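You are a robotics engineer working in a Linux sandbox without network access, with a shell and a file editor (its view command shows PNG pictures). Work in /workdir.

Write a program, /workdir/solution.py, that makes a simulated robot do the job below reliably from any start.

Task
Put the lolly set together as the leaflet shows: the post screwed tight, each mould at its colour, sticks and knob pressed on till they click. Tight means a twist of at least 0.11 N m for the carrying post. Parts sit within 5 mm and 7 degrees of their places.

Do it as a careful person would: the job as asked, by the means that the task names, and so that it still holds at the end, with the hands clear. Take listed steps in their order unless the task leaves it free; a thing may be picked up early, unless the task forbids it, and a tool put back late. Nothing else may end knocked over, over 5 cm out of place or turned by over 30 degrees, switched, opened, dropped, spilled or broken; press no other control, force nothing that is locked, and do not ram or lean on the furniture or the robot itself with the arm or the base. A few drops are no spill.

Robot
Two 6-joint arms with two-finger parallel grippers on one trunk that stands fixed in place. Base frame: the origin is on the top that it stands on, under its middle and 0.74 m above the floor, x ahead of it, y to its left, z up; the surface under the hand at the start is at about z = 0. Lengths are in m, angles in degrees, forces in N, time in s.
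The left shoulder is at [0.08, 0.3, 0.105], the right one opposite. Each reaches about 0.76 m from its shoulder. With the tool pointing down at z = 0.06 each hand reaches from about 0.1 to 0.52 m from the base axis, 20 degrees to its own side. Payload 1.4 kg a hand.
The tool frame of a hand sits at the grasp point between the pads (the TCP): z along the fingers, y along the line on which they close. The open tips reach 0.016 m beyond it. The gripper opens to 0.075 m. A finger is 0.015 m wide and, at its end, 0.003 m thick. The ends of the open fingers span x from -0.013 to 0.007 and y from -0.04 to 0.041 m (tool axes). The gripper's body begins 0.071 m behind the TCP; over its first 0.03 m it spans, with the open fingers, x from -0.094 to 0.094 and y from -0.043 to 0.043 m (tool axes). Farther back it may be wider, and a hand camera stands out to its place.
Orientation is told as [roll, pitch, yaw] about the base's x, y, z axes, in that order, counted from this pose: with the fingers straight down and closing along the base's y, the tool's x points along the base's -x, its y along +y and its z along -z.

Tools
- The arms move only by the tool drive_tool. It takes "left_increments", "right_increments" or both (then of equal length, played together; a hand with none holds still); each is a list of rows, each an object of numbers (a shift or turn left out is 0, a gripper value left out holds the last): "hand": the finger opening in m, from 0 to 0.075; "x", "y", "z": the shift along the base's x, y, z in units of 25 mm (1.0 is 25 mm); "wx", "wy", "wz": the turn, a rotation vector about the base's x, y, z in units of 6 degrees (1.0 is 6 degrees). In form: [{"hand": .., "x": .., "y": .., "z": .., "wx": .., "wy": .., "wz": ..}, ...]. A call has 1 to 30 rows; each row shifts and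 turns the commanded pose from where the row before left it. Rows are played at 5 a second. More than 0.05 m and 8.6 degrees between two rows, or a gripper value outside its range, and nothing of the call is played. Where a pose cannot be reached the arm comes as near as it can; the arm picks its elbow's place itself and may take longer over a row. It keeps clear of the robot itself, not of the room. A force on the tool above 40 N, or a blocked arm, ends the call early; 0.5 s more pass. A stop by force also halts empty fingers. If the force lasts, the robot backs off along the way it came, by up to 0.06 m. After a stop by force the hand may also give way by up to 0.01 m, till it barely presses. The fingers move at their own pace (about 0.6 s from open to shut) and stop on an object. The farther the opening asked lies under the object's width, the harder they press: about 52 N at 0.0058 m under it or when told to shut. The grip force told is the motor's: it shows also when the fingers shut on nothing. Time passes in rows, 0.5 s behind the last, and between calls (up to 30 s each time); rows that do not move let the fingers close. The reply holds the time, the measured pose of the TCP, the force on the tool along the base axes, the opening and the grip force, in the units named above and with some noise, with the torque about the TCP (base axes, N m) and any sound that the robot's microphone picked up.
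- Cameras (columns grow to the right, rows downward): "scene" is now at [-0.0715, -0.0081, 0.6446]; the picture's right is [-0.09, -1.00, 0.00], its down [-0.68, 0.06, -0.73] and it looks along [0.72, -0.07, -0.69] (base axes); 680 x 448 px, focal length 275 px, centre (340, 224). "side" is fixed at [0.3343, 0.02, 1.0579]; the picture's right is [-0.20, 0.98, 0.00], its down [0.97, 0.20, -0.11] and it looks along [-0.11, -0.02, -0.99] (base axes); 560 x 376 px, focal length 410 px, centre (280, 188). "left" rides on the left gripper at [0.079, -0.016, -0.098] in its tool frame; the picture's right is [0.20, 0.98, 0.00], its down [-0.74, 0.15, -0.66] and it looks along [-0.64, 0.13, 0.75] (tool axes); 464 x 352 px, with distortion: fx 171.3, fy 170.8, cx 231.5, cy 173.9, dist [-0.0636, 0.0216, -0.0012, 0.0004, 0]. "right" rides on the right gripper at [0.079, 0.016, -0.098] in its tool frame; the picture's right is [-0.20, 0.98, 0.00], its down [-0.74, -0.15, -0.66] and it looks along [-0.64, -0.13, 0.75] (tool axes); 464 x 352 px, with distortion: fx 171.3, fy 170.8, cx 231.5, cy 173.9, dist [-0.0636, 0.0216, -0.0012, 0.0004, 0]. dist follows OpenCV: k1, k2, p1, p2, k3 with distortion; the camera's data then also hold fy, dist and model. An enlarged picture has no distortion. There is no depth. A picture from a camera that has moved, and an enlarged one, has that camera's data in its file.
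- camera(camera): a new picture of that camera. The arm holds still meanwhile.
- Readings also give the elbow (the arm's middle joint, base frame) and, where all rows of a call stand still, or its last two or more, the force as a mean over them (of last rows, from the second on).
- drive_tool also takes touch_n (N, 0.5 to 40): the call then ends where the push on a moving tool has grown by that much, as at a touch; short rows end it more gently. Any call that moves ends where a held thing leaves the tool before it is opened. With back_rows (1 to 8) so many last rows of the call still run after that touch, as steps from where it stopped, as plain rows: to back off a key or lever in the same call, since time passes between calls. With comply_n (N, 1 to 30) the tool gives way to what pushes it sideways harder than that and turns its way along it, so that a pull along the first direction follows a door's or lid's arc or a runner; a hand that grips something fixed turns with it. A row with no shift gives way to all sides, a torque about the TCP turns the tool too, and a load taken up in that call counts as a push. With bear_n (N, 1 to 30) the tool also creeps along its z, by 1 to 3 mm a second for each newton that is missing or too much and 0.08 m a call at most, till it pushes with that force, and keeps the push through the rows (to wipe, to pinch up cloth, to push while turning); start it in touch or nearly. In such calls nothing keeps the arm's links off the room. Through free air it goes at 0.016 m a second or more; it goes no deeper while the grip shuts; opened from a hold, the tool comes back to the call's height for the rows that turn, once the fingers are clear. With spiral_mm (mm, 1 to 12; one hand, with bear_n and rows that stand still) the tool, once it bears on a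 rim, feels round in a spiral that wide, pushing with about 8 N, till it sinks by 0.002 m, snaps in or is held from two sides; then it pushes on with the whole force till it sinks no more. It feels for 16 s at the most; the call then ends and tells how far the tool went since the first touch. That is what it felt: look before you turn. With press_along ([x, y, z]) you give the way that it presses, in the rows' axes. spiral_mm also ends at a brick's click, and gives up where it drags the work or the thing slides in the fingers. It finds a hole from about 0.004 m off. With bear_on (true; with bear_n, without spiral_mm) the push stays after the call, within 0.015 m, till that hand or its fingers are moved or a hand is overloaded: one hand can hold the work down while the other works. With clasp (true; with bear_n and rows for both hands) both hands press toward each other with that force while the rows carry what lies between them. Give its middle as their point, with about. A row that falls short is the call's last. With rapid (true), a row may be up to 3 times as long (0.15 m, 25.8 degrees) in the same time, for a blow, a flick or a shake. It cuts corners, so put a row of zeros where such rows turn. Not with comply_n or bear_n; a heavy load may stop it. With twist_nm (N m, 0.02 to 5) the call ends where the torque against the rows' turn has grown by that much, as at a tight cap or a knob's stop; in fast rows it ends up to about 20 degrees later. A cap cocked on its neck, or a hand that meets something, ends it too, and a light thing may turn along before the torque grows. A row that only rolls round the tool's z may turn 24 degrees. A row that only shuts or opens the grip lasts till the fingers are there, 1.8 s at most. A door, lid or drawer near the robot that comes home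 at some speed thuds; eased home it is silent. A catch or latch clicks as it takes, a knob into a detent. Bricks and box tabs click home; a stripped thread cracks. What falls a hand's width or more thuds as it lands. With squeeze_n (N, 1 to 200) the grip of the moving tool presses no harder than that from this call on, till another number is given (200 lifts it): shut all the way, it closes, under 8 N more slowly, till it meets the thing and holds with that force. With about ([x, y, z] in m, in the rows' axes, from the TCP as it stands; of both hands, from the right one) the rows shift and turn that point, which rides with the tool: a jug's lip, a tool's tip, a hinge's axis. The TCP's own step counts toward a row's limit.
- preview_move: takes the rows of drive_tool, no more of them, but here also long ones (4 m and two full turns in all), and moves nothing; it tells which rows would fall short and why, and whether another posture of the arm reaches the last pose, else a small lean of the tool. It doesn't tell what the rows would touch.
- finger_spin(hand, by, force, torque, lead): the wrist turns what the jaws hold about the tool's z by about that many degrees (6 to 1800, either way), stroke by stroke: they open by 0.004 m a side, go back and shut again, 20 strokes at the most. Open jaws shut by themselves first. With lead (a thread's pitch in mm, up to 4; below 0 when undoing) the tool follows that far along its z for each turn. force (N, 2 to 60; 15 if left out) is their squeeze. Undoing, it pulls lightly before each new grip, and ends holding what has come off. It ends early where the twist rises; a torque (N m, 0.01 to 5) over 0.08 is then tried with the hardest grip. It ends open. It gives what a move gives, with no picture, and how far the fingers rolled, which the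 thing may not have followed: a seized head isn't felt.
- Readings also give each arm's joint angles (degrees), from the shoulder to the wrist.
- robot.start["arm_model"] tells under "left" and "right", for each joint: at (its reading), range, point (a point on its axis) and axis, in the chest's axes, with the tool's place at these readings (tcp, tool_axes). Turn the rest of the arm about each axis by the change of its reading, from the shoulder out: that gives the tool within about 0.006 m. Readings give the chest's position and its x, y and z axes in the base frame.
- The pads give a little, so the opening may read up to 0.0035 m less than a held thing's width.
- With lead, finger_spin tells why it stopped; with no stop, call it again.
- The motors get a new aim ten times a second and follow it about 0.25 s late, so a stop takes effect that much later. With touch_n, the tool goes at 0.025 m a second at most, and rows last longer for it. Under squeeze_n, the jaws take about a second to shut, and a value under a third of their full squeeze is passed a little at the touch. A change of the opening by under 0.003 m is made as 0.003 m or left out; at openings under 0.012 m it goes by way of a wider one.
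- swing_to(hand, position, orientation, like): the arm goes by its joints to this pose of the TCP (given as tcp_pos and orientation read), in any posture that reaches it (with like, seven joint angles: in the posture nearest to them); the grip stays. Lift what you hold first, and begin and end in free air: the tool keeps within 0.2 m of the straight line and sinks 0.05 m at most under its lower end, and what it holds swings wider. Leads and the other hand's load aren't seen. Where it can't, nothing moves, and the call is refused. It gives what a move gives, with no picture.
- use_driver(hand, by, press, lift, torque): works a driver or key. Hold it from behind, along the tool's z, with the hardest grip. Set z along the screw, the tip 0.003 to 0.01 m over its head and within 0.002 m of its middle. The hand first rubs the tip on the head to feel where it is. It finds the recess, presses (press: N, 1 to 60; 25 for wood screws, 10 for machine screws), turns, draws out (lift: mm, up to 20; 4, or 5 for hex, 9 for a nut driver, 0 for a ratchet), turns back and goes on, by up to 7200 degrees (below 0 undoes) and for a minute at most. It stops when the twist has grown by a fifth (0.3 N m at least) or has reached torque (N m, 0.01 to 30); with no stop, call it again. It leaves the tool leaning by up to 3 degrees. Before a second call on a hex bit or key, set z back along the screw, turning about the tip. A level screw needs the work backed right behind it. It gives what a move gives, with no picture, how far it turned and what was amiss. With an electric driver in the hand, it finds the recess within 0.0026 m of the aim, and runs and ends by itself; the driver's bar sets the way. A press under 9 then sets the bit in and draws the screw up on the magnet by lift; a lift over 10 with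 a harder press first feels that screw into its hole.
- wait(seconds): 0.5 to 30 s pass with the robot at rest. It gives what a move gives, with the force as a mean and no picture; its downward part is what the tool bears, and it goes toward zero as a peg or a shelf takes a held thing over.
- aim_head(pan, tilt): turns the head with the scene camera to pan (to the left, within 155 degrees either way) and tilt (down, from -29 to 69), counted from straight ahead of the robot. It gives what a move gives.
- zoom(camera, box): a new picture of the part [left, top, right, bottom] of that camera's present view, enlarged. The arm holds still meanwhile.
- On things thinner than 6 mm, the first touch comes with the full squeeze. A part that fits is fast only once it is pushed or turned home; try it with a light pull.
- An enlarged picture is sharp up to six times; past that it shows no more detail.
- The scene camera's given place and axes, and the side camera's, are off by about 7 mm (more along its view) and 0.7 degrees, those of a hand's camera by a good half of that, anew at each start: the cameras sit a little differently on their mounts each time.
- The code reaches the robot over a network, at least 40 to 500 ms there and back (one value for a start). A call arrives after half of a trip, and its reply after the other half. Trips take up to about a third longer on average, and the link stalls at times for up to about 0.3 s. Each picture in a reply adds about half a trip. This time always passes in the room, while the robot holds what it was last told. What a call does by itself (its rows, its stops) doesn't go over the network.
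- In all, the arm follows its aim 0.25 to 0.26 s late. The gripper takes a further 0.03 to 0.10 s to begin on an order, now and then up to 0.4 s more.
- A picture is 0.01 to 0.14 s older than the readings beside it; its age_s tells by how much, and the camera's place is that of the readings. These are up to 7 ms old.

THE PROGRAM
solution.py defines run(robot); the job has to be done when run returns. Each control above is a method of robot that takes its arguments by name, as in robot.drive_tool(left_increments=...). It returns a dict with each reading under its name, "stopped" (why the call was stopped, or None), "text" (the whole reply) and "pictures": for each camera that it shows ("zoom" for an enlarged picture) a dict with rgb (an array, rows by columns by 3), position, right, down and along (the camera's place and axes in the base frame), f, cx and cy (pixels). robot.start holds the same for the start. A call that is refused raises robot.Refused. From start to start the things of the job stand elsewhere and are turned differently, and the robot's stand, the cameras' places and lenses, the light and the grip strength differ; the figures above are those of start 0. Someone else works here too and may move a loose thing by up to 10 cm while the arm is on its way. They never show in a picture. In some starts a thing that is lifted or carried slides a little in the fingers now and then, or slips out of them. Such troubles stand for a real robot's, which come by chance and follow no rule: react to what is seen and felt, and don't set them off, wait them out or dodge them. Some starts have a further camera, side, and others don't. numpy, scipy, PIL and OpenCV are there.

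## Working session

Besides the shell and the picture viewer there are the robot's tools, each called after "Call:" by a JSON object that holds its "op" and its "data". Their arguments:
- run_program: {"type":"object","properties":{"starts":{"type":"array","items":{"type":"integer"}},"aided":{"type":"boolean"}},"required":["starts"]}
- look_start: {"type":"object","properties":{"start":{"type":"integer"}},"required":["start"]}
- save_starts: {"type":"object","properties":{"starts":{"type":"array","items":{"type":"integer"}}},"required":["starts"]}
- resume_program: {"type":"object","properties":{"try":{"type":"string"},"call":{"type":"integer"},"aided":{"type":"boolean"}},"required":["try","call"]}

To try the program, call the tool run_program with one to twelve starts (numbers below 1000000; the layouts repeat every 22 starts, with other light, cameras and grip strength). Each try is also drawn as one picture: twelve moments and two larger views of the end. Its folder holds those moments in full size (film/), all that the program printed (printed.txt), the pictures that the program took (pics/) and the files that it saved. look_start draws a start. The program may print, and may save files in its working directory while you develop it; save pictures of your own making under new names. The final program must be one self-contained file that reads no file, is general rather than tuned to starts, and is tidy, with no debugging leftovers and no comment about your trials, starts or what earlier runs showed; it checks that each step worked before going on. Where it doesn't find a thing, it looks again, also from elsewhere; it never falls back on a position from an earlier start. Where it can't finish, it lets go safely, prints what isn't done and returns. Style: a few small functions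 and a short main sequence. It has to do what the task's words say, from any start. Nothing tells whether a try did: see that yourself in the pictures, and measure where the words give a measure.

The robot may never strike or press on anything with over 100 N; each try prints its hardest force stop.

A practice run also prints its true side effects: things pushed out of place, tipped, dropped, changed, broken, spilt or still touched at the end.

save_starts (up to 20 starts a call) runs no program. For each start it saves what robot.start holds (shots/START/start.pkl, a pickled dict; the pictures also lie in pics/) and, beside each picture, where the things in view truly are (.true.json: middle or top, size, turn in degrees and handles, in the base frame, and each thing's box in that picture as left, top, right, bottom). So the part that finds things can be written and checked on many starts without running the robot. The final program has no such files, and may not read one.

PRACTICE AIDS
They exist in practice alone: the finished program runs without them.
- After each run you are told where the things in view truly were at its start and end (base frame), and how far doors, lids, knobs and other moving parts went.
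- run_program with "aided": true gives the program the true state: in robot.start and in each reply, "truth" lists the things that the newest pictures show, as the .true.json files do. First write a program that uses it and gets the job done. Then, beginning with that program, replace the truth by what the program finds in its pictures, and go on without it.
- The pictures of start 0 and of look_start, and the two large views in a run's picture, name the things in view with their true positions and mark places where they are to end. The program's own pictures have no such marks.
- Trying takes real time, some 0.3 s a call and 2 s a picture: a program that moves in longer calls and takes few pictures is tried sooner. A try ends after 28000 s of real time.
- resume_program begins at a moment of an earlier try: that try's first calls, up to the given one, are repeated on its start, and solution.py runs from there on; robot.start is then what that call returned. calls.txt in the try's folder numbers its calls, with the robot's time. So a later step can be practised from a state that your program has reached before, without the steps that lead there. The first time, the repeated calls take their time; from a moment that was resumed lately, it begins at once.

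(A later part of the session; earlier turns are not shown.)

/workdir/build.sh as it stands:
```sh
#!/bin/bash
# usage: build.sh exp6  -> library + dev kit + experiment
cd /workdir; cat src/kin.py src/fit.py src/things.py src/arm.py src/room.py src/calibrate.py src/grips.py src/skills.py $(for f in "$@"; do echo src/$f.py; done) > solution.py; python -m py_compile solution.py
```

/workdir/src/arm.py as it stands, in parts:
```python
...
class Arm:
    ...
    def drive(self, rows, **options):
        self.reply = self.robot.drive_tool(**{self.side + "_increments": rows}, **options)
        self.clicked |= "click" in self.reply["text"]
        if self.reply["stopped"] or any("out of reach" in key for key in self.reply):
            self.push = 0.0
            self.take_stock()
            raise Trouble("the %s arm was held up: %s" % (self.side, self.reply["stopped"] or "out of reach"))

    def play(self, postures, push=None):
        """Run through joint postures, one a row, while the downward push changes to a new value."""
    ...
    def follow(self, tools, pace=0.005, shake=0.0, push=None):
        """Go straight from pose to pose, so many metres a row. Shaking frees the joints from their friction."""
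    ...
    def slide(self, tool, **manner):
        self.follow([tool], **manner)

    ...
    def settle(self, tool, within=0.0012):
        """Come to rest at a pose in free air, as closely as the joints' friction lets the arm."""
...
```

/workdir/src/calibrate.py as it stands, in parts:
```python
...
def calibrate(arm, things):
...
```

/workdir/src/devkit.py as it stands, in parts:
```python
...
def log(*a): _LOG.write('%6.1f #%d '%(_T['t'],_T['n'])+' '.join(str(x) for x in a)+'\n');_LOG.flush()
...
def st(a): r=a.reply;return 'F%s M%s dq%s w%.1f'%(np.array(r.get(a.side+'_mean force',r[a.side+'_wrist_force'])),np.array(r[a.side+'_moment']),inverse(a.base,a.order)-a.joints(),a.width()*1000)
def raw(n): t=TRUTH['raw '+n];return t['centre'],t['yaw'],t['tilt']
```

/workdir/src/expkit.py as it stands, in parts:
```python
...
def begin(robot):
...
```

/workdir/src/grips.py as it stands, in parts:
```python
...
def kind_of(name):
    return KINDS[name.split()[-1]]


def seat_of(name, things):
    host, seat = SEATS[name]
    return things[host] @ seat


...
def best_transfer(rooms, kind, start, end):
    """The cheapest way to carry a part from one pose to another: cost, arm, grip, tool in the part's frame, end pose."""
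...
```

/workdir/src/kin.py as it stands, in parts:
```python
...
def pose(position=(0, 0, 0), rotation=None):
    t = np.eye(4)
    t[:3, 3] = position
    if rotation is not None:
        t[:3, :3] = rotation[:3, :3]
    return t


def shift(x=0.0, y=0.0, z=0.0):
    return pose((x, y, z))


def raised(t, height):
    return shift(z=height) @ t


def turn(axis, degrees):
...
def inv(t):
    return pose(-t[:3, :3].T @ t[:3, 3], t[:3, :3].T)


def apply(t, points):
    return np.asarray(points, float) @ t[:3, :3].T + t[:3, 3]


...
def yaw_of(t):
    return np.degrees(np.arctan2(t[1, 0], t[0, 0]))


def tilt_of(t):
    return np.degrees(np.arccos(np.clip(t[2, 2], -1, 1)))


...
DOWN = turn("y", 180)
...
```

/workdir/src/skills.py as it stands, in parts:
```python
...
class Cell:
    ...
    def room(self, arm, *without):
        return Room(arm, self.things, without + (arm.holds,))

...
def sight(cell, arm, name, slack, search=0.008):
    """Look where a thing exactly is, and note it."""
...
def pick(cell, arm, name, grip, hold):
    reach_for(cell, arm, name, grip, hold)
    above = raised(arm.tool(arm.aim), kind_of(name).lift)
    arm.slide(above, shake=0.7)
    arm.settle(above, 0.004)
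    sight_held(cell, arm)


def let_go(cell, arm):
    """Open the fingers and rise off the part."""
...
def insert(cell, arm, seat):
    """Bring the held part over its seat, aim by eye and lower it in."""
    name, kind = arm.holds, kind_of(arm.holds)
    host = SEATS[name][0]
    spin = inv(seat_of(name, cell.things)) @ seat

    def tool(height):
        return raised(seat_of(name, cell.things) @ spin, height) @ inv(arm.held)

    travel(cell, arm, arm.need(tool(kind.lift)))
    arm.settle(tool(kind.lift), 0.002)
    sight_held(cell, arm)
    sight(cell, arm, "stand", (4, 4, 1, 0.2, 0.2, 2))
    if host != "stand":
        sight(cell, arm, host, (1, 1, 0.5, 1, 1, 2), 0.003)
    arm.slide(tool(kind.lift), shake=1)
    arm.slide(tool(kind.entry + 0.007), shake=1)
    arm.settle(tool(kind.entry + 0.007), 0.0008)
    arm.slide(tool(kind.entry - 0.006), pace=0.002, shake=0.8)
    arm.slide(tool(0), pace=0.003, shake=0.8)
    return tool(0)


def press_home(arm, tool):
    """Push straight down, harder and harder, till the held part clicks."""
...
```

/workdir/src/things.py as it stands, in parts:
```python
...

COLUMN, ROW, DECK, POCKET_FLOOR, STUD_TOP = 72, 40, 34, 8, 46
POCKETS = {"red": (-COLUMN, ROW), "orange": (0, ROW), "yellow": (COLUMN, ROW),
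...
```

```bash
cd /workdir && awk '/tight/{f=1} f' runs/017_start16/log.txt | cut -c1-185
```

```text
 595.4 #244 tight 12 41.99783517882217 F[1.36 0.47 5.13] M[-0.04 -0.05  0.26] dq[0.2  1.03 1.68 2.81 1.42 1.87] w24.1
 602.1 #247   slid r z188 [-0.7 -1.4 0.7 | -0.1 0.0 -0.1] F[-1.1 -1.1 -1.5] M[ 0.02 -0.08  0.04] dq[ 0.03  0.21 -0.04 -0.27 -0.08  0.02] w40.0 push 0
 605.0 #249 fit stand pic 5 share 0.99 n 263 moved [-0.8 0.2 -0.1 | 0.0 0.0 -6.7] vs truth [0.0 -0.2 0.3 | 0.0 -0.0 -0.7]
 605.0 #249 {'name': 'carrying post', 'centre': [0.333, -0.006, 0.102], 'size': [0.025, 0.025, 0.136], 'yaw': -63.0, 'tilt': 0, 'foot_top_z': [0.034, 0.17]}
 605.0 #249 PLAN knob right cost 1.2 tilt 25 w 0.034 0.5s
 607.1 #250 route r 2 0.1s [  8.  24.  81.  69. -26. -81.]
 616.2 #254 fit knob pic 6 share 0.97 n 105 moved [-1.0 -0.5 0.9 | -0.1 0.0 0.8] vs truth [-1.0 0.5 0.9 | -0.1 0.0 0.8]
 618.6 #255   slid r z97 [1.8 0.1 -0.4 | 0.0 -0.2 -0.2] F[-0.2 -0.2 -0.8] M[ 0.05  0.02 -0.03] dq[ 0.02 -0.17  0.15  0.31 -0.02 -0.16] w49.9 push 0
 622.1 #256   slid r z62 [3.1 -0.3 2.7 | 0.0 -0.7 -0.2] F[-1.1  0.3  1.2] M[-0.02  0.02  0.04] dq[ 0.08  0.07  0.49  0.16 -0.06 -0.11] w49.9 push 0
 635.8 #261   slid r z96 [-0.5 -1.0 -1.5 | -0.1 0.2 0.1] F[-0.3  0.  -0.9] M[-0.01  0.   -0.01] dq[ 0.1  -0.09 -0.2   0.01 -0.06  0.22] w32.8 push 0
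 638.6 #263 fit held knob pic 7 share 0.88 n 75 moved [0.3 1.3 -0.2 | 0.0 -0.3 -0.0] vs truth [-0.6 0.1 -0.1 | -0.1 -0.1 0.7]
 638.6 #263 route r 3 0.1s [46. 20. 59. 76. -2. -5.]
 649.6 #268 fit held knob pic 8 share 0.96 n 82 moved [-0.2 0.2 -0.0 | -0.4 0.4 0.0] vs truth [0.4 0.7 -0.6 | -0.5 0.3 0.8]
 649.6 #269 fit stand pic 9 share 1.00 n 302 moved [-0.5 0.2 -0.2 | -0.0 0.0 0.0] vs truth [-0.4 -0.0 0.1 | 0.0 0.0 -0.7]
 649.6 #270 fit post pic 10 share 0.85 n 130 moved [0.1 -0.1 -0.1 | -0.1 -0.3 -0.5] vs truth [-0.3 -0.1 0.0 | 0.2 -0.3 -92.2]
 652.5 #271   slid r z221 [0.0 0.9 -1.6 | -0.2 0.2 0.1] F[-0.1 -1.5 -1.1] M[ 0.   -0.01  0.  ] dq[-0.09 -0.29  0.08 -0.02  0.   -0.03] w32.8 push 0
 655.4 #272   slid r z205 [0.4 1.2 -3.0 | -0.1 0.0 -0.1] F[0.5 0.5 0.9] M[-0.04  0.05  0.01] dq[-0.12 -0.17 -0.44  0.49 -0.15 -0.15] w32.8 push 0
 670.3 #277   slid r z192 [0.1 0.5 -0.1 | 0.0 -0.1 -0.1] F[-0.8 -0.1 -0.9] M[ 0.01  0.   -0.01] dq[-0.07 -0.02 -0.01  0.11 -0.11 -0.11] w32.8 push 0
 672.8 #278   slid r z186 [0.2 0.4 1.8 | 0.1 -0.4 0.1] F[-0.1  0.3  0.8] M[-0.03  0.02  0.  ] dq[-0.1   0.18  0.08  0.12 -0.17  0.12] w32.8 push 0
 675.0 #279   slid r z186 [0.3 -0.2 0.9 | -0.0 -0.3 0.0] F[1.1 1.2 5.2] M[-0.05  0.01  0.05] dq[-0.04  1.25  0.92  1.59 -0.17  0.1 ] w32.8 push 4
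 677.2 #280   slid r z186 [-0.1 0.1 0.1 | -0.2 -0.2 0.0] F[1.8 0.8 8.3] M[-0.04  0.04  0.  ] dq[-0.12  2.23  1.89  3.01 -0.19  0.03] w32.8 push 8
 679.5 #281   slid r z186 [-0.1 0.2 -0.7 | -0.2 -0.0 0.2] F[ 0.2  0.5 13.5] M[-0.01  0.01  0.03] dq[-0.08  3.27  2.75  4.57 -0.01  0.17] w32.8 push 12
 681.7 #282   slid r z186 [-1.1 -0.7 -1.8 | -0.5 0.3 0.1] F[-0.8  0.3 13.4] M[ 0.03 -0.03  0.  ] dq[-0.09  4.38  3.54  5.84  0.04  0.09] w32.8 push 16
 684.0 #283   REPLY drive_tool None {'heard': 'snap'}
 684.0 #283   slid r z186 [-1.4 -0.8 -3.2 | -0.5 0.6 0.1] F[ 0.3  0.6 19.2] M[0.12 0.13 0.03] dq[-0.04  5.44  4.27  7.41  0.24  0.06] w32.8 push 20
 686.2 #284   slid r z186 [-2.1 -1.3 -6.1 | -0.9 1.0 0.1] F[ 1.2 -1.5 21.3] M[0.26 0.16 0.03] dq[-0.06  6.28  5.03  8.78  0.32  0.08] w32.8 push 24
 688.5 #285   slid r z186 [-2.3 -1.2 -9.8 | -1.2 1.3 0.1] F[ 0.8  1.  23.5] M[0.12 0.02 0.01] dq[-0.07  7.21  5.43 10.61  0.37 -0.  ] w32.8 push 28
 690.7 #286   slid r z186 [-2.3 -1.3 -10.4 | -1.2 1.4 0.1] F[-0.6  0.3 28.3] M[ 0.17 -0.07 -0.02] dq[-0.06  8.29  6.3  12.14  0.4   0.02] w32.8 push 32
 693.1 #287   slid r z186 [0.6 1.0 -0.0 | 0.4 -0.2 -0.1] F[-1.9 -3.7 -3. ] M[ 0.08 -0.04  0.  ] dq[ 0.03  0.21 -0.4   0.65  0.12 -0.13] w32.8 push 0
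 693.1 #287 click False
 699.4 #290   slid r z221 [-1.5 -0.9 2.5 | 0.2 -0.4 -0.1] F[0.7 1.5 1. ] M[0.04 0.   0.02] dq[-0.14  0.67 -0.42  0.17 -0.23 -0.14] w48.7 push 0
 702.3 #292 fit knob pic 11 share 0.97 n 87 moved [0.5 -0.7 -0.1 | -0.4 -0.0 -0.3] vs truth [0.5 0.3 -1.0 | -0.1 -0.5 0.9]
 702.3 #292 ([0.333, -0.006, 0.182], -134.0, 0)
 702.3 #292 NO PLAN yellow mould
 702.3 #292 NO PLAN orange mould
 702.3 #292 NO PLAN red mould
 702.3 #292 PLAN green mould left cost 1.5 tilt 35 w 0.046 0.2s
 702.3 #292 route r 3 0.1s [-35. -45. 125.  40.   0.   0.]
 714.0 #296 route l 1 0.0s [-16. -25. 127.  43.  -9. -14.]
 720.3 #299 fit green mould pic 12 share 0.78 n 160 moved [1.6 -0.2 0.7 | -0.1 -0.0 -0.5] vs truth [1.6 -0.2 0.7 | -0.1 -0.0 -0.5]
 722.8 #300   slid l z133 [-1.0 0.7 -1.6 | 0.3 0.4 0.0] F[ 0.6 -0.1 -0.3] M[-0.02  0.04 -0.04] dq[ 0.03 -0.09 -0.18 -0.15  0.18 -0.03] w62.1 push 0
 726.8 #301   slid l z83 [0.2 0.2 0.0 | -0.0 0.1 0.2] F[ 0.1 -0.5 -0.6] M[ 0.02 -0.02  0.03] dq[-0.06 -0.09  0.07 -0.05  0.04  0.16] w62.1 push 0
 735.1 #304   slid l z132 [-1.2 0.2 -2.0 | 0.2 0.3 -0.1] F[ 0.1  0.  -0.2] M[-0.02 -0.01 -0.02] dq[ 0.07  0.01 -0.33 -0.01  0.05 -0.05] w44.7 push 0
 738.0 #306 fit held green mould pic 13 share 0.62 n 100 moved [0.8 -0.3 1.2 | -0.1 -1.1 0.0] vs truth [1.9 0.5 1.3 | 0.4 -0.6 -0.6]
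 738.0 #306 route l 3 0.2s [-33.   8.  97.  44.  18.  27.]
 750.2 #312 fit held green mould pic 14 share 0.59 n 94 moved [0.3 -0.2 0.0 | 0.1 -0.2 0.0] vs truth [0.5 -1.6 0.7 | 0.1 -0.2 -0.9]
 750.2 #313 fit stand pic 15 share 0.93 n 301 moved [0.4 -0.4 0.5 | -0.1 -0.0 -0.0] vs truth [-0.1 -0.4 0.7 | -0.0 0.0 -0.8]
 753.0 #314   slid l z134 [-0.5 0.1 0.0 | -0.1 0.1 0.3] F[-0.6  0.8  0.2] M[0.   0.01 0.03] dq[ 0.    0.17 -0.23  0.18  0.03  0.33] w44.7 push 0
 755.8 #315   slid l z117 [0.6 -0.8 2.5 | -0.3 -0.4 0.0] F[0.1 0.3 0. ] M[-0.04  0.02  0.03] dq[ 0.03  0.29  0.06  0.2  -0.04  0.08] w44.7 push 0
 770.6 #320   slid l z104 [1.1 0.2 3.1 | -0.3 -0.3 -0.2] F[-0.5 -0.2 -0.6] M[0.01 0.01 0.01] dq[-0.2   0.18  0.37 -0.25 -0.31 -0.35] w44.7 push 0
 774.1 #321   slid l z84 [0.2 -0.5 4.2 | -0.5 -0.4 -0.0] F[-0.3 -0.7  1.4] M[-0.01  0.    0.01] dq[-0.05  0.51  0.16 -0.1  -0.21  0.02] w44.7 push 0
 780.8 #324   slid l z139 [0.0 -0.1 -3.2 | -0.1 0.2 -0.1] F[-0.4  0.7 -0.6] M[ 0.01 -0.03  0.01] dq[-0.08 -0.15 -0.53  0.54 -0.26 -0.03] w60.6 push 0
 783.7 #326 fit green mould pic 16 share 0.94 n 146 moved [0.3 0.9 -6.2 | 0.2 0.2 0.1] vs truth [0.7 -0.4 0.6 | -0.3 -0.2 -0.7]
 783.7 #326 ([0.381, 0.061, 0.05], -154.0, 0)
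 783.7 #326 PLAN blue mould left cost 1.9 tilt 50 w 0.046 0.2s
 785.3 #327 route l 1 0.0s [-29. -12. 125.  19. -22. -20.]
 791.6 #330 fit blue mould pic 17 share 0.82 n 117 moved [0.9 0.2 0.3 | 0.1 0.6 -0.4] vs truth [0.9 0.2 0.3 | 0.1 0.6 -0.4]
 794.1 #331   slid l z132 [-2.0 1.2 -2.2 | 0.2 0.3 0.1] F[-0.9  0.7 -1.1] M[ 0.01 -0.03  0.01] dq[ 0.05  0.18 -0.45 -0.13  0.16  0.08] w60.6 push 0
 798.1 #332   slid l z82 [0.4 0.6 2.5 | -0.1 -0.4 0.0] F[0.7 0.5 0.4] M[ 0.04  0.06 -0.01] dq[-0.07  0.42 -0.02  0.05  0.06 -0.13] w60.6 push 0
 809.6 #336   slid l z132 [-0.6 -0.5 -5.3 | 0.2 0.7 -0.3] F[-1.1 -0.1 -1.6] M[-0.03  0.   -0.01] dq[-0.03 -0.55 -0.37  0.24 -0.34 -0.08] w44.7 push 0
 812.5 #338 fit held blue mould pic 18 share 0.86 n 97 moved [0.2 -1.0 0.6 | -0.6 -1.5 0.1] vs truth [2.1 -0.1 0.9 | -0.3 -0.6 -0.5]
 812.5 #338 route l 3 0.1s [-41. -10. 122.  20.  17.  16.]
 821.6 #343 fit held blue mould pic 19 share 0.86 n 97 moved [0.6 0.3 0.2 | -0.5 -0.6 -0.0] vs truth [-0.1 -0.6 1.0 | -0.7 -0.1 -0.5]
 821.6 #344 fit stand pic 20 share 0.88 n 257 moved [0.0 0.2 -0.0 | -0.0 -0.0 0.0] vs truth [-0.0 -0.2 0.6 | -0.1 0.0 -0.7]
 824.3 #345   slid l z134 [0.3 0.5 0.0 | -0.1 0.0 0.0] F[-0.5 -0.4 -1.1] M[-0.01  0.02  0.03] dq[-0.16  0.07 -0.1   0.1  -0.17 -0.02] w44.7 push 0
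 827.1 #346   slid l z117 [0.3 -0.5 2.6 | -0.3 -0.3 0.1] F[-0.5  0.2 -1.1] M[-0.01  0.    0.  ] dq[0.03 0.29 0.1  0.06 0.03 0.09] w44.7 push 0
 842.0 #351   slid l z104 [0.5 -0.4 4.0 | -0.4 -0.5 0.1] F[-1.4  1.  -0.4] M[ 0.02 -0.02 -0.05] dq[0.05 0.53 0.11 0.05 0.13 0.05] w44.7 push 0
 845.4 #352   slid l z84 [0.5 0.2 3.3 | -0.3 -0.3 0.1] F[0.3 0.1 0.1] M[0.   0.02 0.01] dq[-0.05  0.49  0.11 -0.14  0.07  0.05] w44.7 push 0
 852.3 #355   slid l z138 [0.3 -0.2 -2.7 | -0.1 -0.1 -0.1] F[-0.5  0.2 -0.9] M[-0.02 -0.01  0.03] dq[-0.04 -0.11 -0.59  0.79 -0.11 -0.13] w60.6 push 0
 855.2 #357 fit blue mould pic 21 share 0.83 n 129 moved [-0.3 -0.5 -5.4 | -0.1 0.2 -0.2] vs truth [0.3 -0.5 0.5 | -0.4 -0.1 -0.8]
 855.2 #357 ([0.316, 0.03, 0.05], -154.0, 0)
 855.2 #357 PLAN purple mould left cost 0.9 tilt 35 w 0.046 0.1s
 856.8 #358 route l 1 0.0s [  6. -27. 128.  43.   3.   4.]
 863.5 #361 fit purple mould pic 22 share 0.82 n 169 moved [2.0 -0.1 0.9 | 0.1 -0.2 -0.4] vs truth [2.0 -0.1 0.9 | 0.1 -0.2 -0.4]
 866.0 #362   slid l z133 [-1.1 0.5 0.4 | 0.1 -0.2 0.2] F[-0.6 -0.2  0.1] M[0.02 0.01 0.03] dq[-0.1   0.42 -0.2  -0.02  0.06  0.02] w60.6 push 0
 870.0 #363   slid l z83 [-0.5 0.4 1.3 | 0.1 -0.1 0.1] F[-0.3 -0.8  0.2] M[-0.03  0.04  0.  ] dq[ 0.01  0.28  0.12 -0.29  0.17  0.02] w60.6 push 0
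 878.3 #366   slid l z133 [-0.8 -0.4 -2.2 | 0.1 0.3 0.1] F[-0.3 -0.2 -1.1] M[ 0.03 -0.06 -0.01] dq[ 0.2  -0.03 -0.36  0.11  0.24  0.15] w44.7 push 0
 881.1 #368 fit held purple mould pic 23 share 0.75 n 122 moved [0.2 -0.5 0.5 | -0.2 -0.6 0.0] vs truth [2.7 -0.2 1.6 | -0.1 -0.4 -0.3]
 881.1 #368 route l 4 0.1s [-57.  -4. 110.  38.   5.   6.]
 896.9 #375 fit held purple mould pic 24 share 0.64 n 103 moved [0.3 -0.1 -0.1 | -0.0 -0.2 0.0] vs truth [-0.4 -0.2 0.5 | 0.0 -0.3 0.2]
 896.9 #376 fit stand pic 25 share 0.96 n 292 moved [-0.4 0.0 -0.3 | 0.0 0.0 0.0] vs truth [-0.4 -0.2 0.3 | -0.0 0.0 -0.7]
 899.6 #377   slid l z135 [-1.3 0.4 -0.4 | 0.2 0.1 -0.1] F[-0.1 -0.2  0.6] M[0.03 0.04 0.  ] dq[ 0.18  0.05 -0.06 -0.2   0.11  0.03] w44.7 push 0
 902.4 #378   slid l z118 [-0.8 -0.5 1.6 | -0.2 -0.2 -0.2] F[ 0.3 -0.5 -0.4] M[-0.06  0.01  0.  ] dq[ 0.15  0.26  0.01  0.01 -0.02 -0.04] w44.7 push 0
 917.3 #383   slid l z105 [0.1 -0.8 2.4 | -0.4 -0.3 0.2] F[ 0.   0.1 -0.3] M[-0.01  0.01  0.05] dq[0.1  0.32 0.05 0.14 0.16 0.26] w44.7 push 0
 920.8 #384   slid l z85 [-0.3 -1.0 2.8 | -0.3 -0.3 0.2] F[-0.8  1.2  0.6] M[0.05 0.01 0.01] dq[ 0.23  0.31  0.21 -0.11  0.29  0.27] w44.7 push 0
 927.5 #387   slid l z138 [-0.5 -0.4 -1.9 | 0.1 -0.0 0.2] F[ 0.3  0.1 -0.6] M[-0.01  0.01  0.02] dq[ 0.22 -0.09 -0.31  0.32  0.3   0.26] w60.6 push 0
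 930.3 #389 fit purple mould pic 26 share 0.99 n 154 moved [0.1 0.2 -4.9 | -0.2 0.2 -0.3] vs truth [-0.7 0.3 0.3 | -0.5 -0.0 -0.9]
 930.3 #389 ([0.251, -0.002, 0.05], -154.0, 0)
 930.3 #389 PLAN green stick right cost 3.7 tilt 60 w 0.023600000000000003 0.2s
 930.3 #389 route l 3 0.2s [ 35. -45. 125.  40.   0.   0.]
 942.0 #393 route r 1 0.0s [ 16. -35. 138.  18.  17.   7.]
 948.4 #396 fit green stick pic 27 share 0.66 n 76 moved [-0.2 -0.4 0.4 | 0.2 0.4 -0.7] vs truth [-0.2 -0.4 0.4 | 0.2 0.4 -0.7]
 948.4 #396 fit green stick pic 28 share 0.67 n 78 moved [-0.2 -0.5 0.4 | 0.1 0.6 5.2] vs truth [-0.2 -0.5 0.4 | 0.1 0.6 -1.8]
 948.4 #396 fit green stick pic 29 share 0.51 n 59 moved [1.7 -0.9 -0.3 | 0.1 0.0 -1.4] vs truth [1.7 -0.9 -0.3 | 0.1 0.0 5.6]
 948.4 #396 fit green stick pic 30 share 0.46 n 54 moved [-0.1 -1.2 -0.6 | -0.5 0.2 1.6] vs truth [-0.1 -1.2 -0.6 | -0.5 0.2 -12.4]
 948.4 #396 fit green stick pic 31 share 0.40 n 38 moved [0.9 -1.4 -0.8 | -0.5 0.3 0.7] vs truth [0.9 -1.4 -0.8 | -0.5 0.3 14.7]
 951.1 #397   slid r z161 [-1.1 -0.4 -2.0 | 0.1 0.4 -0.2] F[ 0.4 -1.   1.1] M[ 0.    0.01 -0.02] dq[ 0.02  0.02 -0.2  -0.22 -0.03 -0.21] w39.7 push 0
 956.1 #398   slid r z89 [-0.1 -0.3 1.6 | 0.2 -0.1 -0.3] F[0.3 1.1 0.7] M[ 0.01  0.01 -0.01] dq[-0.01  0.24  0.18 -0.33 -0.17 -0.28] w39.7 push 0
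 968.3 #402   slid r z162 [-1.6 -0.2 -3.1 | -0.3 0.6 -0.0] F[-1.2 -0.9 -0.8] M[ 0.05 -0.01  0.  ] dq[-0.18 -0.06 -0.25 -0.35 -0.23 -0.02] w22.6 push 0
 971.1 #404 fit held green stick pic 32 share 0.88 n 173 moved [-0.6 0.2 -0.9 | 0.1 -0.3 0.0] vs truth [-0.2 -1.8 0.6 | 0.1 0.2 -0.9]
 971.1 #404 route r 2 0.1s [ 34.  42.  42.  81. -60. -77.]
 989.5 #411 fit held green stick pic 33 share 0.76 n 150 moved [0.7 0.6 -0.4 | 0.8 -0.6 0.0] vs truth [0.3 -0.9 -0.3 | 0.9 -1.4 -0.5]
 989.5 #412 fit stand pic 34 share 0.00 n 0 moved [0.0 0.0 0.0 | 0.0 0.0 0.0] vs truth [-0.4 -0.2 0.3 | -0.0 0.0 -0.7]
 989.5 #412 fit stand pic 35 share 0.00 n 0 moved [0.0 0.0 0.0 | 0.0 0.0 0.0] vs truth [-0.4 -0.2 0.3 | -0.0 0.0 -7.7]
 989.5 #412 fit stand pic 36 share 0.00 n 0 moved [0.0 0.0 0.0 | 0.0 0.0 0.0] vs truth [-0.4 -0.2 0.3 | -0.0 0.0 6.3]
 989.5 #412 fit stand pic 37 share 0.00 n 0 moved [0.0 0.0 0.0 | 0.0 0.0 0.0] vs truth [-0.4 -0.2 0.3 | -0.0 0.0 -14.7]
 989.5 #412 fit stand pic 38 share 0.00 n 0 moved [0.0 0.0 0.0 | 0.0 0.0 0.0] vs truth [-0.4 -0.2 0.3 | -0.0 0.0 13.3]
 989.5 #412 TROUBLE the stand is not where it was
```

```bash
cd /workdir
sed -i 's/COLUMN, ROW, DECK, POCKET_FLOOR, STUD_TOP = 72, 40, 34, 8, 46/COLUMN, ROW, DECK, POCKET_FLOOR, STUD_TOP = 72, 40, 34, 6, 46/' src/things.py
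sed -i 's/self.clicked |= "click" in self.reply\["text"\]/self.clicked |= any(word in self.reply.get("heard", "") for word in ("click", "snap"))/' src/arm.py
python - <<'E'
s=open('/workdir/src/skills.py').read()
s=s.replace('''    sight(cell, arm, "stand", (4, 4, 1, 0.2, 0.2, 2))
    if host != "stand":
        sight(cell, arm, host, (1, 1, 0.5, 1, 1, 2), 0.003)
''','''    sight(cell, arm, host, (4, 4, 1, 0.2, 0.2, 2) if host == "stand" else (1.5, 1.5, 0.5, 1, 1, 2))
''')
open('/workdir/src/skills.py','w').write(s)
E
cat > src/exp11.py <<'E'
def move(cell,name,arms):
    t=time.time();kind=kind_of(name);p=best_transfer([cell.room(a,name) for a in arms],kind,cell.things[name],seat_of(name,cell.things))
    if p is None: log('NO PLAN',name);return
    cost,arm,grip,hold,seat=p;log('PLAN',name,arm.side,'cost %.1f'%cost,'tilt %.0f'%tilt_of(hold@DOWN),'w',grip.width,'%.1fs'%(time.time()-t))
    pick(cell,arm,name,grip,hold);return arm,insert(cell,arm,seat)
def run(robot):
    try: job(robot)
    except Trouble as e: log('TROUBLE',e)
def peek(cell,*names):
    cell.robot.camera(camera='scene');log('  TRUE',*[raw(n) for n in names])
def job(robot):
    cell=begin(robot);L,R=cell.arms;things=cell.things
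    carry=abs(yaw_of(things['stand'])+148)<2
    log(calibrate(R,things),R.errors)
    arm,T=move(cell,'post',[R]);log(raw('post'),raw('stand'))
    axis=pose(apply(things['stand'],(0,0,0)));mid=yaw_of(turn('z',np.degrees(np.arctan2(*(axis-R.base)[1::-1,3]))))
    T=R.tool();y0=yaw_of(T@DOWN);at=lambda y:axis@turn('z',y-y0)@inv(axis)@T;y=y0;end=mid-45;tight=False
    for k in range(16):
        R.slide(at(y),shake=.6,push=5)
        while y>end+1:
            y=max(end,y-(30 if k<10 else 10));R.follow([at(y+3),at(y)],pace=.007)
            if R.reply['right_moment'][2]>.25: tight=True;break
        if tight: break
        R.play([R.aim]*3,push=0);R.grip(.044);R.follow([at(a) for a in np.arange(end+10,end+91,10)],pace=.012);y=end+90
        T=raised(T,-.00037);R.settle(at(y),.002);R.grip(0)
    R.drive([{}]*3);log('tight',k,y,st(R));peek(cell,'post','stand')
    if not carry:
        R.play([R.aim]*3,push=0);R.grip(.044);R.follow([at(a) for a in np.linspace(y,y+90 if y<end+10 else y+45,6)],pace=.012);y=y+90 if y<end+10 else y+45
        R.settle(at(y),.002);R.grip(0)
        for push in (0,5,10,16,24):
            R.slide(at(y),shake=.4,push=push)
            for j in range(5):
                y-=2+push/8;R.follow([at(y)],pace=.002);R.drive([{}]*3);log('twist',push,'%.0f'%y,st(R))
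            peek(cell,'post','stand')
        R.play([R.aim]*3,push=0);R.grip(.05);return
    R.held=inv(R.tool())@seat_of('post',things);let_go(cell,R);cell.seated.append('post')
    R.settle(R.tool(R.aim),.004);sight(cell,R,'stand',(4,4,1,.2,.2,5))
    arm,T=move(cell,'knob',[R]);log('click',press_home(arm,T));peek(cell,'knob','post','stand')
    T=R.tool();R.settle(T,.01);R.drive([{}]*4);log('rest',st(R))
    for h in (3,6,10,15,20):
        R.slide(raised(T,h/1000),pace=.002,shake=.6);R.drive([{}]*4);log('lift',h,st(R));peek(cell,'knob','stand')
    T=raised(T,.02);R.slide(T,shake=.8,push=-2.5);R.drive([{}]*4);log('ff',st(R));peek(cell,'knob','stand')
    axis=pose(apply(things['stand'],(0,0,0)));at=lambda y,dx=0:shift(dx)@axis@turn('z',y)@inv(axis)@T
    R.slide(at(0,-.12),pace=.008,shake=.5);peek(cell,'knob','post','stand')
    R.follow([at(y,-.12) for y in (15,30,45,60)],pace=.008,shake=.5);peek(cell,'knob','post','stand')
    R.follow([at(y,-.12) for y in (45,30,15,0,-15,-30)],pace=.012,shake=.5);peek(cell,'knob','post','stand')
    T=raised(T,-.02);R.slide(at(-30,-.12),pace=.003,shake=.5,push=0);peek(cell,'knob','post','stand')
    R.follow([at(y,-.12) for y in (-40,-50)],pace=.008,shake=.5);peek(cell,'knob','post','stand')
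    R.grip(.06);R.slide(raised(R.tool(),.05));peek(cell,'knob','post','stand')
E
./build.sh devkit expkit exp11
```

```text
(no output)
```

Call:
{"op": "run_program", "data": {"starts": [16,9,1], "aided": true}}

```text
start 16: the program ran to its end; ended at 654 s after 278 calls; force stops 0; side effects: none; picture: runs/018_start16/film.png
truly, at the start (base frame, m): lolly stand middle [0.334, -0.007, 0.023], turned -148.0 degrees; red lolly mould middle [0.4, 0.245, 0.049], turned -90.0 degrees; orange lolly mould middle [0.32, 0.171, 0.049], turned -90.0 degrees; yellow lolly mould middle [0.4, 0.319, 0.049], turned -90.0 degrees; green lolly mould middle [0.32, 0.245, 0.049], turned -90.0 degrees; blue lolly mould middle [0.4, 0.171, 0.049], turned -90.0 degrees; purple lolly mould middle [0.32, 0.319, 0.049], turned -90.0 degrees; carrying post middle [0.436, -0.308, 0.072], turned -94.0 degrees; ball knob middle [0.442, -0.218, 0.056], turned -94.0 degrees; red lolly stick middle [0.271, -0.326, 0.056], turned -94.0 degrees; orange lolly stick middle [0.351, -0.331, 0.056], turned -94.0 degrees; yellow lolly stick middle [0.282, -0.178, 0.056], turned -94.0 degrees; green lolly stick middle [0.356, -0.258, 0.056], turned -94.0 degrees; blue lolly stick middle [0.277, -0.252, 0.056], turned -94.0 degrees; purple lolly stick middle [0.362, -0.184, 0.056], turned -94.0 degrees; tall drainer middle [0.361, -0.258, 0.032], turned -94.0 degrees
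truly, at the end (base frame, m): lolly stand middle [0.209, -0.012, 0.023], turned 154.0 degrees; red lolly mould middle [0.4, 0.245, 0.049], turned -90.0 degrees; orange lolly mould middle [0.32, 0.171, 0.049], turned -90.0 degrees; yellow lolly mould middle [0.4, 0.319, 0.049], turned -90.0 degrees; green lolly mould middle [0.32, 0.245, 0.049], turned -90.0 degrees; blue lolly mould middle [0.4, 0.171, 0.049], turned -90.0 degrees; purple lolly mould middle [0.32, 0.319, 0.049], turned -90.0 degrees; carrying post middle [0.209, -0.012, 0.102], turned -114.0 degrees; ball knob middle [0.209, -0.012, 0.182], turned 164.0 degrees; red lolly stick middle [0.271, -0.326, 0.056], turned -94.0 degrees; orange lolly stick middle [0.351, -0.331, 0.056], turned -94.0 degrees; yellow lolly stick middle [0.282, -0.178, 0.056], turned -94.0 degrees; green lolly stick middle [0.356, -0.257, 0.056], turned -94.0 degrees; blue lolly stick middle [0.276, -0.252, 0.056], turned -94.0 degrees; purple lolly stick middle [0.361, -0.184, 0.056], turned -94.0 degrees; low drainer middle [0.36, 0.245, 0.007], turned -90.0 degrees

start 9: the program ran to its end; ended at 639 s after 272 calls; force stops 0; side effects: none; picture: runs/018_start9/film.png
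truly, at the start (base frame, m): lolly stand middle [0.33, -0.001, 0.023], turned 1.0 degrees; red lolly mould middle [0.389, 0.229, 0.049], turned -92.0 degrees; orange lolly mould middle [0.307, 0.157, 0.049], turned -92.0 degrees; yellow lolly mould middle [0.391, 0.303, 0.049], turned -92.0 degrees; green lolly mould middle [0.309, 0.231, 0.049], turned -92.0 degrees; blue lolly mould middle [0.387, 0.155, 0.049], turned -92.0 degrees; purple lolly mould middle [0.311, 0.305, 0.049], turned -92.0 degrees; carrying post middle [0.442, -0.307, 0.072], turned -94.0 degrees; ball knob middle [0.448, -0.217, 0.056], turned -94.0 degrees; red lolly stick middle [0.277, -0.324, 0.056], turned -94.0 degrees; orange lolly stick middle [0.357, -0.33, 0.056], turned -94.0 degrees; yellow lolly stick middle [0.288, -0.177, 0.056], turned -94.0 degrees; green lolly stick middle [0.362, -0.256, 0.056], turned -94.0 degrees; blue lolly stick middle [0.282, -0.25, 0.056], turned -94.0 degrees; purple lolly stick middle [0.368, -0.182, 0.056], turned -94.0 degrees; tall drainer middle [0.367, -0.257, 0.032], turned -94.0 degrees
truly, at the end (base frame, m): lolly stand middle [0.32, -0.005, 0.023], turned -83.0 degrees; red lolly mould middle [0.391, 0.236, 0.049], turned -93.0 degrees; orange lolly mould middle [0.308, 0.166, 0.049], turned -93.0 degrees; yellow lolly mould middle [0.395, 0.31, 0.049], turned -93.0 degrees; green lolly mould middle [0.312, 0.24, 0.049], turned -93.0 degrees; blue lolly mould middle [0.388, 0.162, 0.049], turned -93.0 degrees; purple lolly mould middle [0.315, 0.314, 0.049], turned -93.0 degrees; carrying post middle [0.32, -0.005, 0.102], turned -125.0 degrees; ball knob middle [0.448, -0.218, 0.056], turned -94.0 degrees; red lolly stick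 middle [0.276, -0.324, 0.056], turned -94.0 degrees; orange lolly stick middle [0.356, -0.33, 0.056], turned -94.0 degrees; yellow lolly stick middle [0.288, -0.176, 0.056], turned -94.0 degrees; green lolly stick middle [0.362, -0.256, 0.056], turned -94.0 degrees; blue lolly stick middle [0.282, -0.25, 0.056], turned -94.0 degrees; purple lolly stick middle [0.367, -0.182, 0.056], turned -94.0 degrees; low drainer middle [0.352, 0.238, 0.007], turned -93.0 degrees

start 1: the program ran to its end; ended at 652 s after 277 calls; force stops 0; side effects: none; picture: runs/018_start1/film.png
truly, at the start (base frame, m): lolly stand middle [0.388, -0.01, 0.023], turned 101.0 degrees; red lolly mould middle [0.401, 0.262, 0.049], turned -94.0 degrees; orange lolly mould middle [0.316, 0.193, 0.049], turned -94.0 degrees; yellow lolly mould middle [0.405, 0.336, 0.049], turned -94.0 degrees; green lolly mould middle [0.321, 0.267, 0.049], turned -94.0 degrees; blue lolly mould middle [0.396, 0.188, 0.049], turned -94.0 degrees; purple lolly mould middle [0.325, 0.341, 0.049], turned -94.0 degrees; carrying post middle [0.439, -0.333, 0.072], turned -91.0 degrees; ball knob middle [0.441, -0.243, 0.056], turned -91.0 degrees; red lolly stick middle [0.276, -0.359, 0.056], turned -91.0 degrees; orange lolly stick middle [0.356, -0.361, 0.056], turned -91.0 degrees; yellow lolly stick middle [0.279, -0.211, 0.056], turned -91.0 degrees; green lolly stick middle [0.357, -0.287, 0.056], turned -91.0 degrees; blue lolly stick middle [0.277, -0.285, 0.056], turned -91.0 degrees; purple lolly stick middle [0.359, -0.213, 0.056], turned -91.0 degrees; tall drainer middle [0.362, -0.287, 0.032], turned -91.0 degrees
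truly, at the end (base frame, m): lolly stand middle [0.372, -0.011, 0.023], turned 31.0 degrees; red lolly mould middle [0.401, 0.262, 0.049], turned -94.0 degrees; orange lolly mould middle [0.316, 0.193, 0.049], turned -94.0 degrees; yellow lolly mould middle [0.405, 0.336, 0.049], turned -94.0 degrees; green lolly mould middle [0.321, 0.267, 0.049], turned -94.0 degrees; blue lolly mould middle [0.396, 0.188, 0.049], turned -94.0 degrees; purple lolly mould middle [0.325, 0.341, 0.049], turned -94.0 degrees; carrying post middle [0.372, -0.011, 0.102], turned -104.0 degrees; ball knob middle [0.441, -0.243, 0.056], turned -91.0 degrees; red lolly stick middle [0.275, -0.359, 0.056], turned -91.0 degrees; orange lolly stick middle [0.355, -0.361, 0.056], turned -91.0 degrees; yellow lolly stick middle [0.278, -0.211, 0.056], turned -91.0 degrees; green lolly stick middle [0.357, -0.287, 0.056], turned -91.0 degrees; blue lolly stick middle [0.277, -0.285, 0.056], turned -91.0 degrees; purple lolly stick middle [0.358, -0.213, 0.056], turned -91.0 degrees; lolly leaflet middle [0.645, -0.025, 0.133], turned -96.0 degrees
```

```bash
cd /workdir; awk '/tight/{f=1} f' runs/018_start16/log.txt | grep -E "TRUE|rest|lift|ff|click|REPLY|tight|TROUB" | cut -c1-150; for s in 9 1; do echo; awk '/tight/{f=1} f' runs/018_start$s/log.txt | grep -E "TRUE|twist|REPLY|tight|TROUB" | sed 's/dq.*//' | cut -c8-130; done
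```

```text
 503.4 #205 tight 12 31.87387106762455 F[-1.18 -2.08  3.46] M[ 0.   -0.05  0.26] dq[0.29 1.91 0.7  3.28 0.93 2.02] w24.1
 503.4 #206   TRUE ([0.331, -0.01, 0.102], -73.0, 0) ([0.331, -0.01, 0.023], -165.0, 0)
 593.9 #244   REPLY drive_tool None {'heard': 'snap'}
 596.2 #245 click True
 596.2 #246   TRUE ([0.331, -0.01, 0.182], -146.0, 0) ([0.331, -0.01, 0.102], -73.0, 0) ([0.331, -0.01, 0.023], -165.0, 0)
 600.7 #248 rest F[0.72 0.99 0.36] M[-0.05  0.03  0.  ] dq[ 0. -0.  0. -0.  0.  0.] w32.8
 604.6 #250 lift 3 F[-1.23 -0.92 -3.2 ] M[ 0.09 -0.06 -0.02] dq[ 0.04 -0.2  -0.26 -0.05 -0.02 -0.17] w32.8
 604.6 #251   TRUE ([0.33, -0.01, 0.182], -146.0, 0) ([0.33, -0.011, 0.023], -165.0, 0)
 608.7 #253 lift 6 F[-0.12 -0.29 -2.65] M[ 0.07 -0.07  0.04] dq[ 0.06 -0.2  -0.69  0.08  0.03 -0.  ] w32.8
 608.7 #254   TRUE ([0.33, -0.011, 0.182], -146.0, 0) ([0.33, -0.012, 0.023], -165.0, 0)
 613.0 #256 lift 10 F[-0.41 -0.4  -3.51] M[0.05 0.02 0.02] dq[ 0.01 -0.54 -0.51 -0.65  0.1   0.06] w32.8
 613.0 #257   TRUE ([0.329, -0.013, 0.184], -146.0, 1) ([0.327, -0.015, 0.025], -165.0, 1)
 617.3 #259 lift 15 F[-0.2  -0.19 -3.58] M[ 0.02 -0.02  0.  ] dq[-0.01 -0.49 -1.11 -0.8   0.12  0.08] w32.8
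 617.3 #260   TRUE ([0.327, -0.014, 0.185], -146.0, 2) ([0.325, -0.018, 0.027], -165.0, 2)
 621.6 #262 lift 20 F[-1.28 -1.72 -4.64] M[-0.03 -0.02  0.02] dq[ 0.01 -0.77 -0.33 -1.58  0.37 -0.09] w32.8
 621.6 #263   TRUE ([0.326, -0.014, 0.192], -146.0, 2) ([0.323, -0.018, 0.033], -165.0, 2)
 625.5 #265 ff F[ 1.17  1.12 -2.62] M[-0.02  0.02  0.06] dq[-0.01 -1.4  -0.87 -1.33  0.3  -0.  ] w32.8
 625.5 #266   TRUE ([0.331, -0.009, 0.195], -146.0, 0) ([0.33, -0.01, 0.036], -165.0, 0)
 631.0 #268   TRUE ([0.213, -0.01, 0.201], -146.0, 1) ([0.214, -0.009, 0.122], -73.0, 1) ([0.214, -0.009, 0.043], -165.0, 1)
 637.3 #270   TRUE ([0.211, -0.012, 0.201], -86.0, 1) ([0.21, -0.011, 0.122], -13.0, 1) ([0.21, -0.01, 0.043], -105.0, 1)
 645.0 #273   TRUE ([0.211, -0.012, 0.201], -176.0, 1) ([0.212, -0.012, 0.122], -103.0, 1) ([0.214, -0.012, 0.043], 165.0, 1)
 648.6 #275   TRUE ([0.211, -0.01, 0.182], -176.0, 0) ([0.211, -0.01, 0.103], -103.0, 0) ([0.212, -0.01, 0.024], 165.0, 0)
 652.5 #277   TRUE ([0.209, -0.012, 0.182], 164.0, 0) ([0.209, -0.012, 0.102], -114.0, 0) ([0.209, -0.012, 0.023], 154.0, 0)
 654.1 #278 TROUBLE a pose is out of the right arm's reach

#204 tight 12 2.689776757241532 F[-0.59 -1.55  3.46] M[0.02 0.11 0.23] 
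#205   TRUE ([0.323, -0.002, 0.102], -61.0, 0) ([0.323, -0.002, 0.023], -20.0, 0)
#213 twist 0 91 F[2.09 0.59 1.78] M[ 0.05 -0.04  0.04] 
#215 twist 0 89 F[1.75 0.11 1.3 ] M[-0.06  0.04  0.11] 
#217 twist 0 87 F[2.53 0.91 2.02] M[-0.14  0.04  0.14] 
#219 twist 0 85 F[2.41 0.64 1.12] M[ 0.02 -0.07  0.07] 
#221 twist 0 83 F[2.29 0.78 1.4 ] M[ 0.02 -0.02  0.11] 
#222   TRUE ([0.332, 0.0, 0.102], -71.0, 0) ([0.332, 0.0, 0.023], -29.0, 0)
#225 twist 5 80 F[2.05 0.2  6.56] M[-0.05  0.12  0.27] 
#227 twist 5 77 F[ 0.8  -0.04  6.51] M[ 0.01 -0.09  0.17] 
#229 twist 5 75 F[ 1.06 -0.33  6.12] M[ 0.07 -0.07  0.16] 
#231 twist 5 72 F[1.67 0.3  6.27] M[-0.04  0.02  0.25] 
#233 twist 5 70 F[ 0.69 -0.14  5.99] M[ 0.08 -0.07  0.32] 
#234   TRUE ([0.329, -0.001, 0.102], -82.0, 0) ([0.329, -0.001, 0.023], -40.0, 0)
#237 twist 10 66 F[ 1.29 -0.28 11.11] M[ 0.01 -0.01  0.5 ] 
#239 twist 10 63 F[ 0.32 -1.19 10.83] M[ 0.05 -0.05  0.46] 
#241 twist 10 60 F[ 0.85 -0.76 11.36] M[ 0.02 -0.01  0.5 ] 
#243 twist 10 57 F[ 1.08  0.07 11.64] M[-0.09  0.17  0.51] 
#245 twist 10 53 F[-0.27 -1.4  10.27] M[ 0.09 -0.02  0.48] 
#246   TRUE ([0.325, -0.001, 0.102], -97.0, 0) ([0.325, -0.001, 0.023], -55.0, 0)
#249 twist 16 49 F[ 0.58 -0.34 16.42] M[-0.03  0.2   0.64] 
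#251 twist 16 45 F[-0.09 -1.8  16.21] M[0.06 0.15 0.69] 
#253 twist 16 41 F[ 0.18 -1.28 16.96] M[0.03 0.19 0.67] 
#255 twist 16 37 F[-0.8  -2.51 15.81] M[0.11 0.12 0.65] 
#257 twist 16 33 F[-1.32 -2.55 16.01] M[0.14 0.13 0.6 ] 
#258   TRUE ([0.32, -0.001, 0.102], -114.0, 0) ([0.32, -0.001, 0.023], -72.0, 0)
#261 twist 24 28 F[-0.33 -1.74 22.26] M[0.09 0.19 0.74] 
#263 twist 24 23 F[-0.65 -0.99 22.71] M[0.03 0.29 0.73] 
#265 twist 24 18 F[-1.51 -0.31 22.07] M[-0.07  0.1   0.49] 
#267 twist 24 13 F[-0.88 -0.17 21.56] M[-0.07  0.11  0.44] 
#269 twist 24 8 F[ 0.04 -1.69 21.48] M[0.16 0.29 0.67] 
#270   TRUE ([0.315, -0.005, 0.102], -122.0, 0) ([0.315, -0.005, 0.023], -80.0, 0)

#207 tight 12 26.465132838967364 F[-0.28 -2.42  3.32] M[0.1  0.01 0.22] 
#208   TRUE ([0.385, -0.015, 0.102], -45.0, 0) ([0.385, -0.015, 0.023], 90.0, 0)
#218 twist 0 69 F[2.12 0.82 1.87] M[-0.06  0.    0.13] 
#220 twist 0 67 F[2.52 0.77 1.93] M[-0.05  0.1   0.11] 
#222 twist 0 65 F[2.65 1.18 2.03] M[-0.03  0.05  0.13] 
#224 twist 0 63 F[2.35 0.94 1.91] M[-0.04  0.01  0.13] 
#226 twist 0 61 F[2.8  0.83 1.76] M[-0.07  0.07  0.17] 
#227   TRUE ([0.388, -0.016, 0.102], -55.0, 0) ([0.388, -0.016, 0.023], 80.0, 0)
#230 twist 5 59 F[ 1.23 -0.46  5.66] M[-0.01  0.    0.29] 
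#232 twist 5 56 F[2.35 1.11 5.93] M[-0.04  0.08  0.28] 
#234 twist 5 54 F[1.94 0.59 6.28] M[-0.02  0.    0.31] 
#236 twist 5 51 F[2.44 0.94 6.24] M[-0.07  0.08  0.29] 
#238 twist 5 48 F[1.66 1.13 6.11] M[-0.08 -0.02  0.29] 
#239   TRUE ([0.383, -0.013, 0.102], -67.0, 0) ([0.383, -0.013, 0.023], 69.0, 0)
#242 twist 10 45 F[ 0.68 -0.69 10.28] M[-0.01 -0.03  0.48] 
#244 twist 10 42 F[ 0.45 -0.67 10.22] M[-0.06 -0.02  0.52] 
#246 twist 10 39 F[ 1.57 -0.06 11.03] M[0.   0.1  0.49] 
#248 twist 10 35 F[ 0.72 -0.85  9.93] M[0.03 0.08 0.49] 
#250 twist 10 32 F[ 0.47 -0.59  9.38] M[-0.09  0.03  0.45] 
#251   TRUE ([0.379, -0.013, 0.102], -81.0, 0) ([0.379, -0.013, 0.023], 54.0, 0)
#254 twist 16 28 F[ 0.   -1.27 15.85] M[-0.02  0.01  0.59] 
#256 twist 16 24 F[-1.01 -2.21 15.03] M[ 0.01 -0.04  0.63] 
#258 twist 16 20 F[-0.91 -2.28 14.86] M[0.1  0.09 0.58] 
#260 twist 16 16 F[-1.12 -2.29 15.24] M[0.04 0.02 0.62] 
#262 twist 16 12 F[-0.75 -1.75 14.71] M[-0.02  0.03  0.62] 
#263   TRUE ([0.375, -0.009, 0.102], -98.0, 0) ([0.375, -0.009, 0.023], 37.0, 0)
#266 twist 24 7 F[ 0.27 -0.17 21.93] M[-0.17  0.03  0.32] 
#268 twist 24 2 F[-0.12 -2.23 20.95] M[0.02 0.05 0.63] 
#270 twist 24 -3 F[ 0.1  -1.96 21.09] M[0.06 0.05 0.76] 
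#272 twist 24 -8 F[ 0.63 -1.85 21.95] M[-0.03  0.08  0.76] 
#274 twist 24 -13 F[-0.35 -3.38 21.52] M[0.18 0.11 0.67] 
#275   TRUE ([0.372, -0.008, 0.102], -102.0, 0) ([0.372, -0.008, 0.023], 34.0, 0)
```

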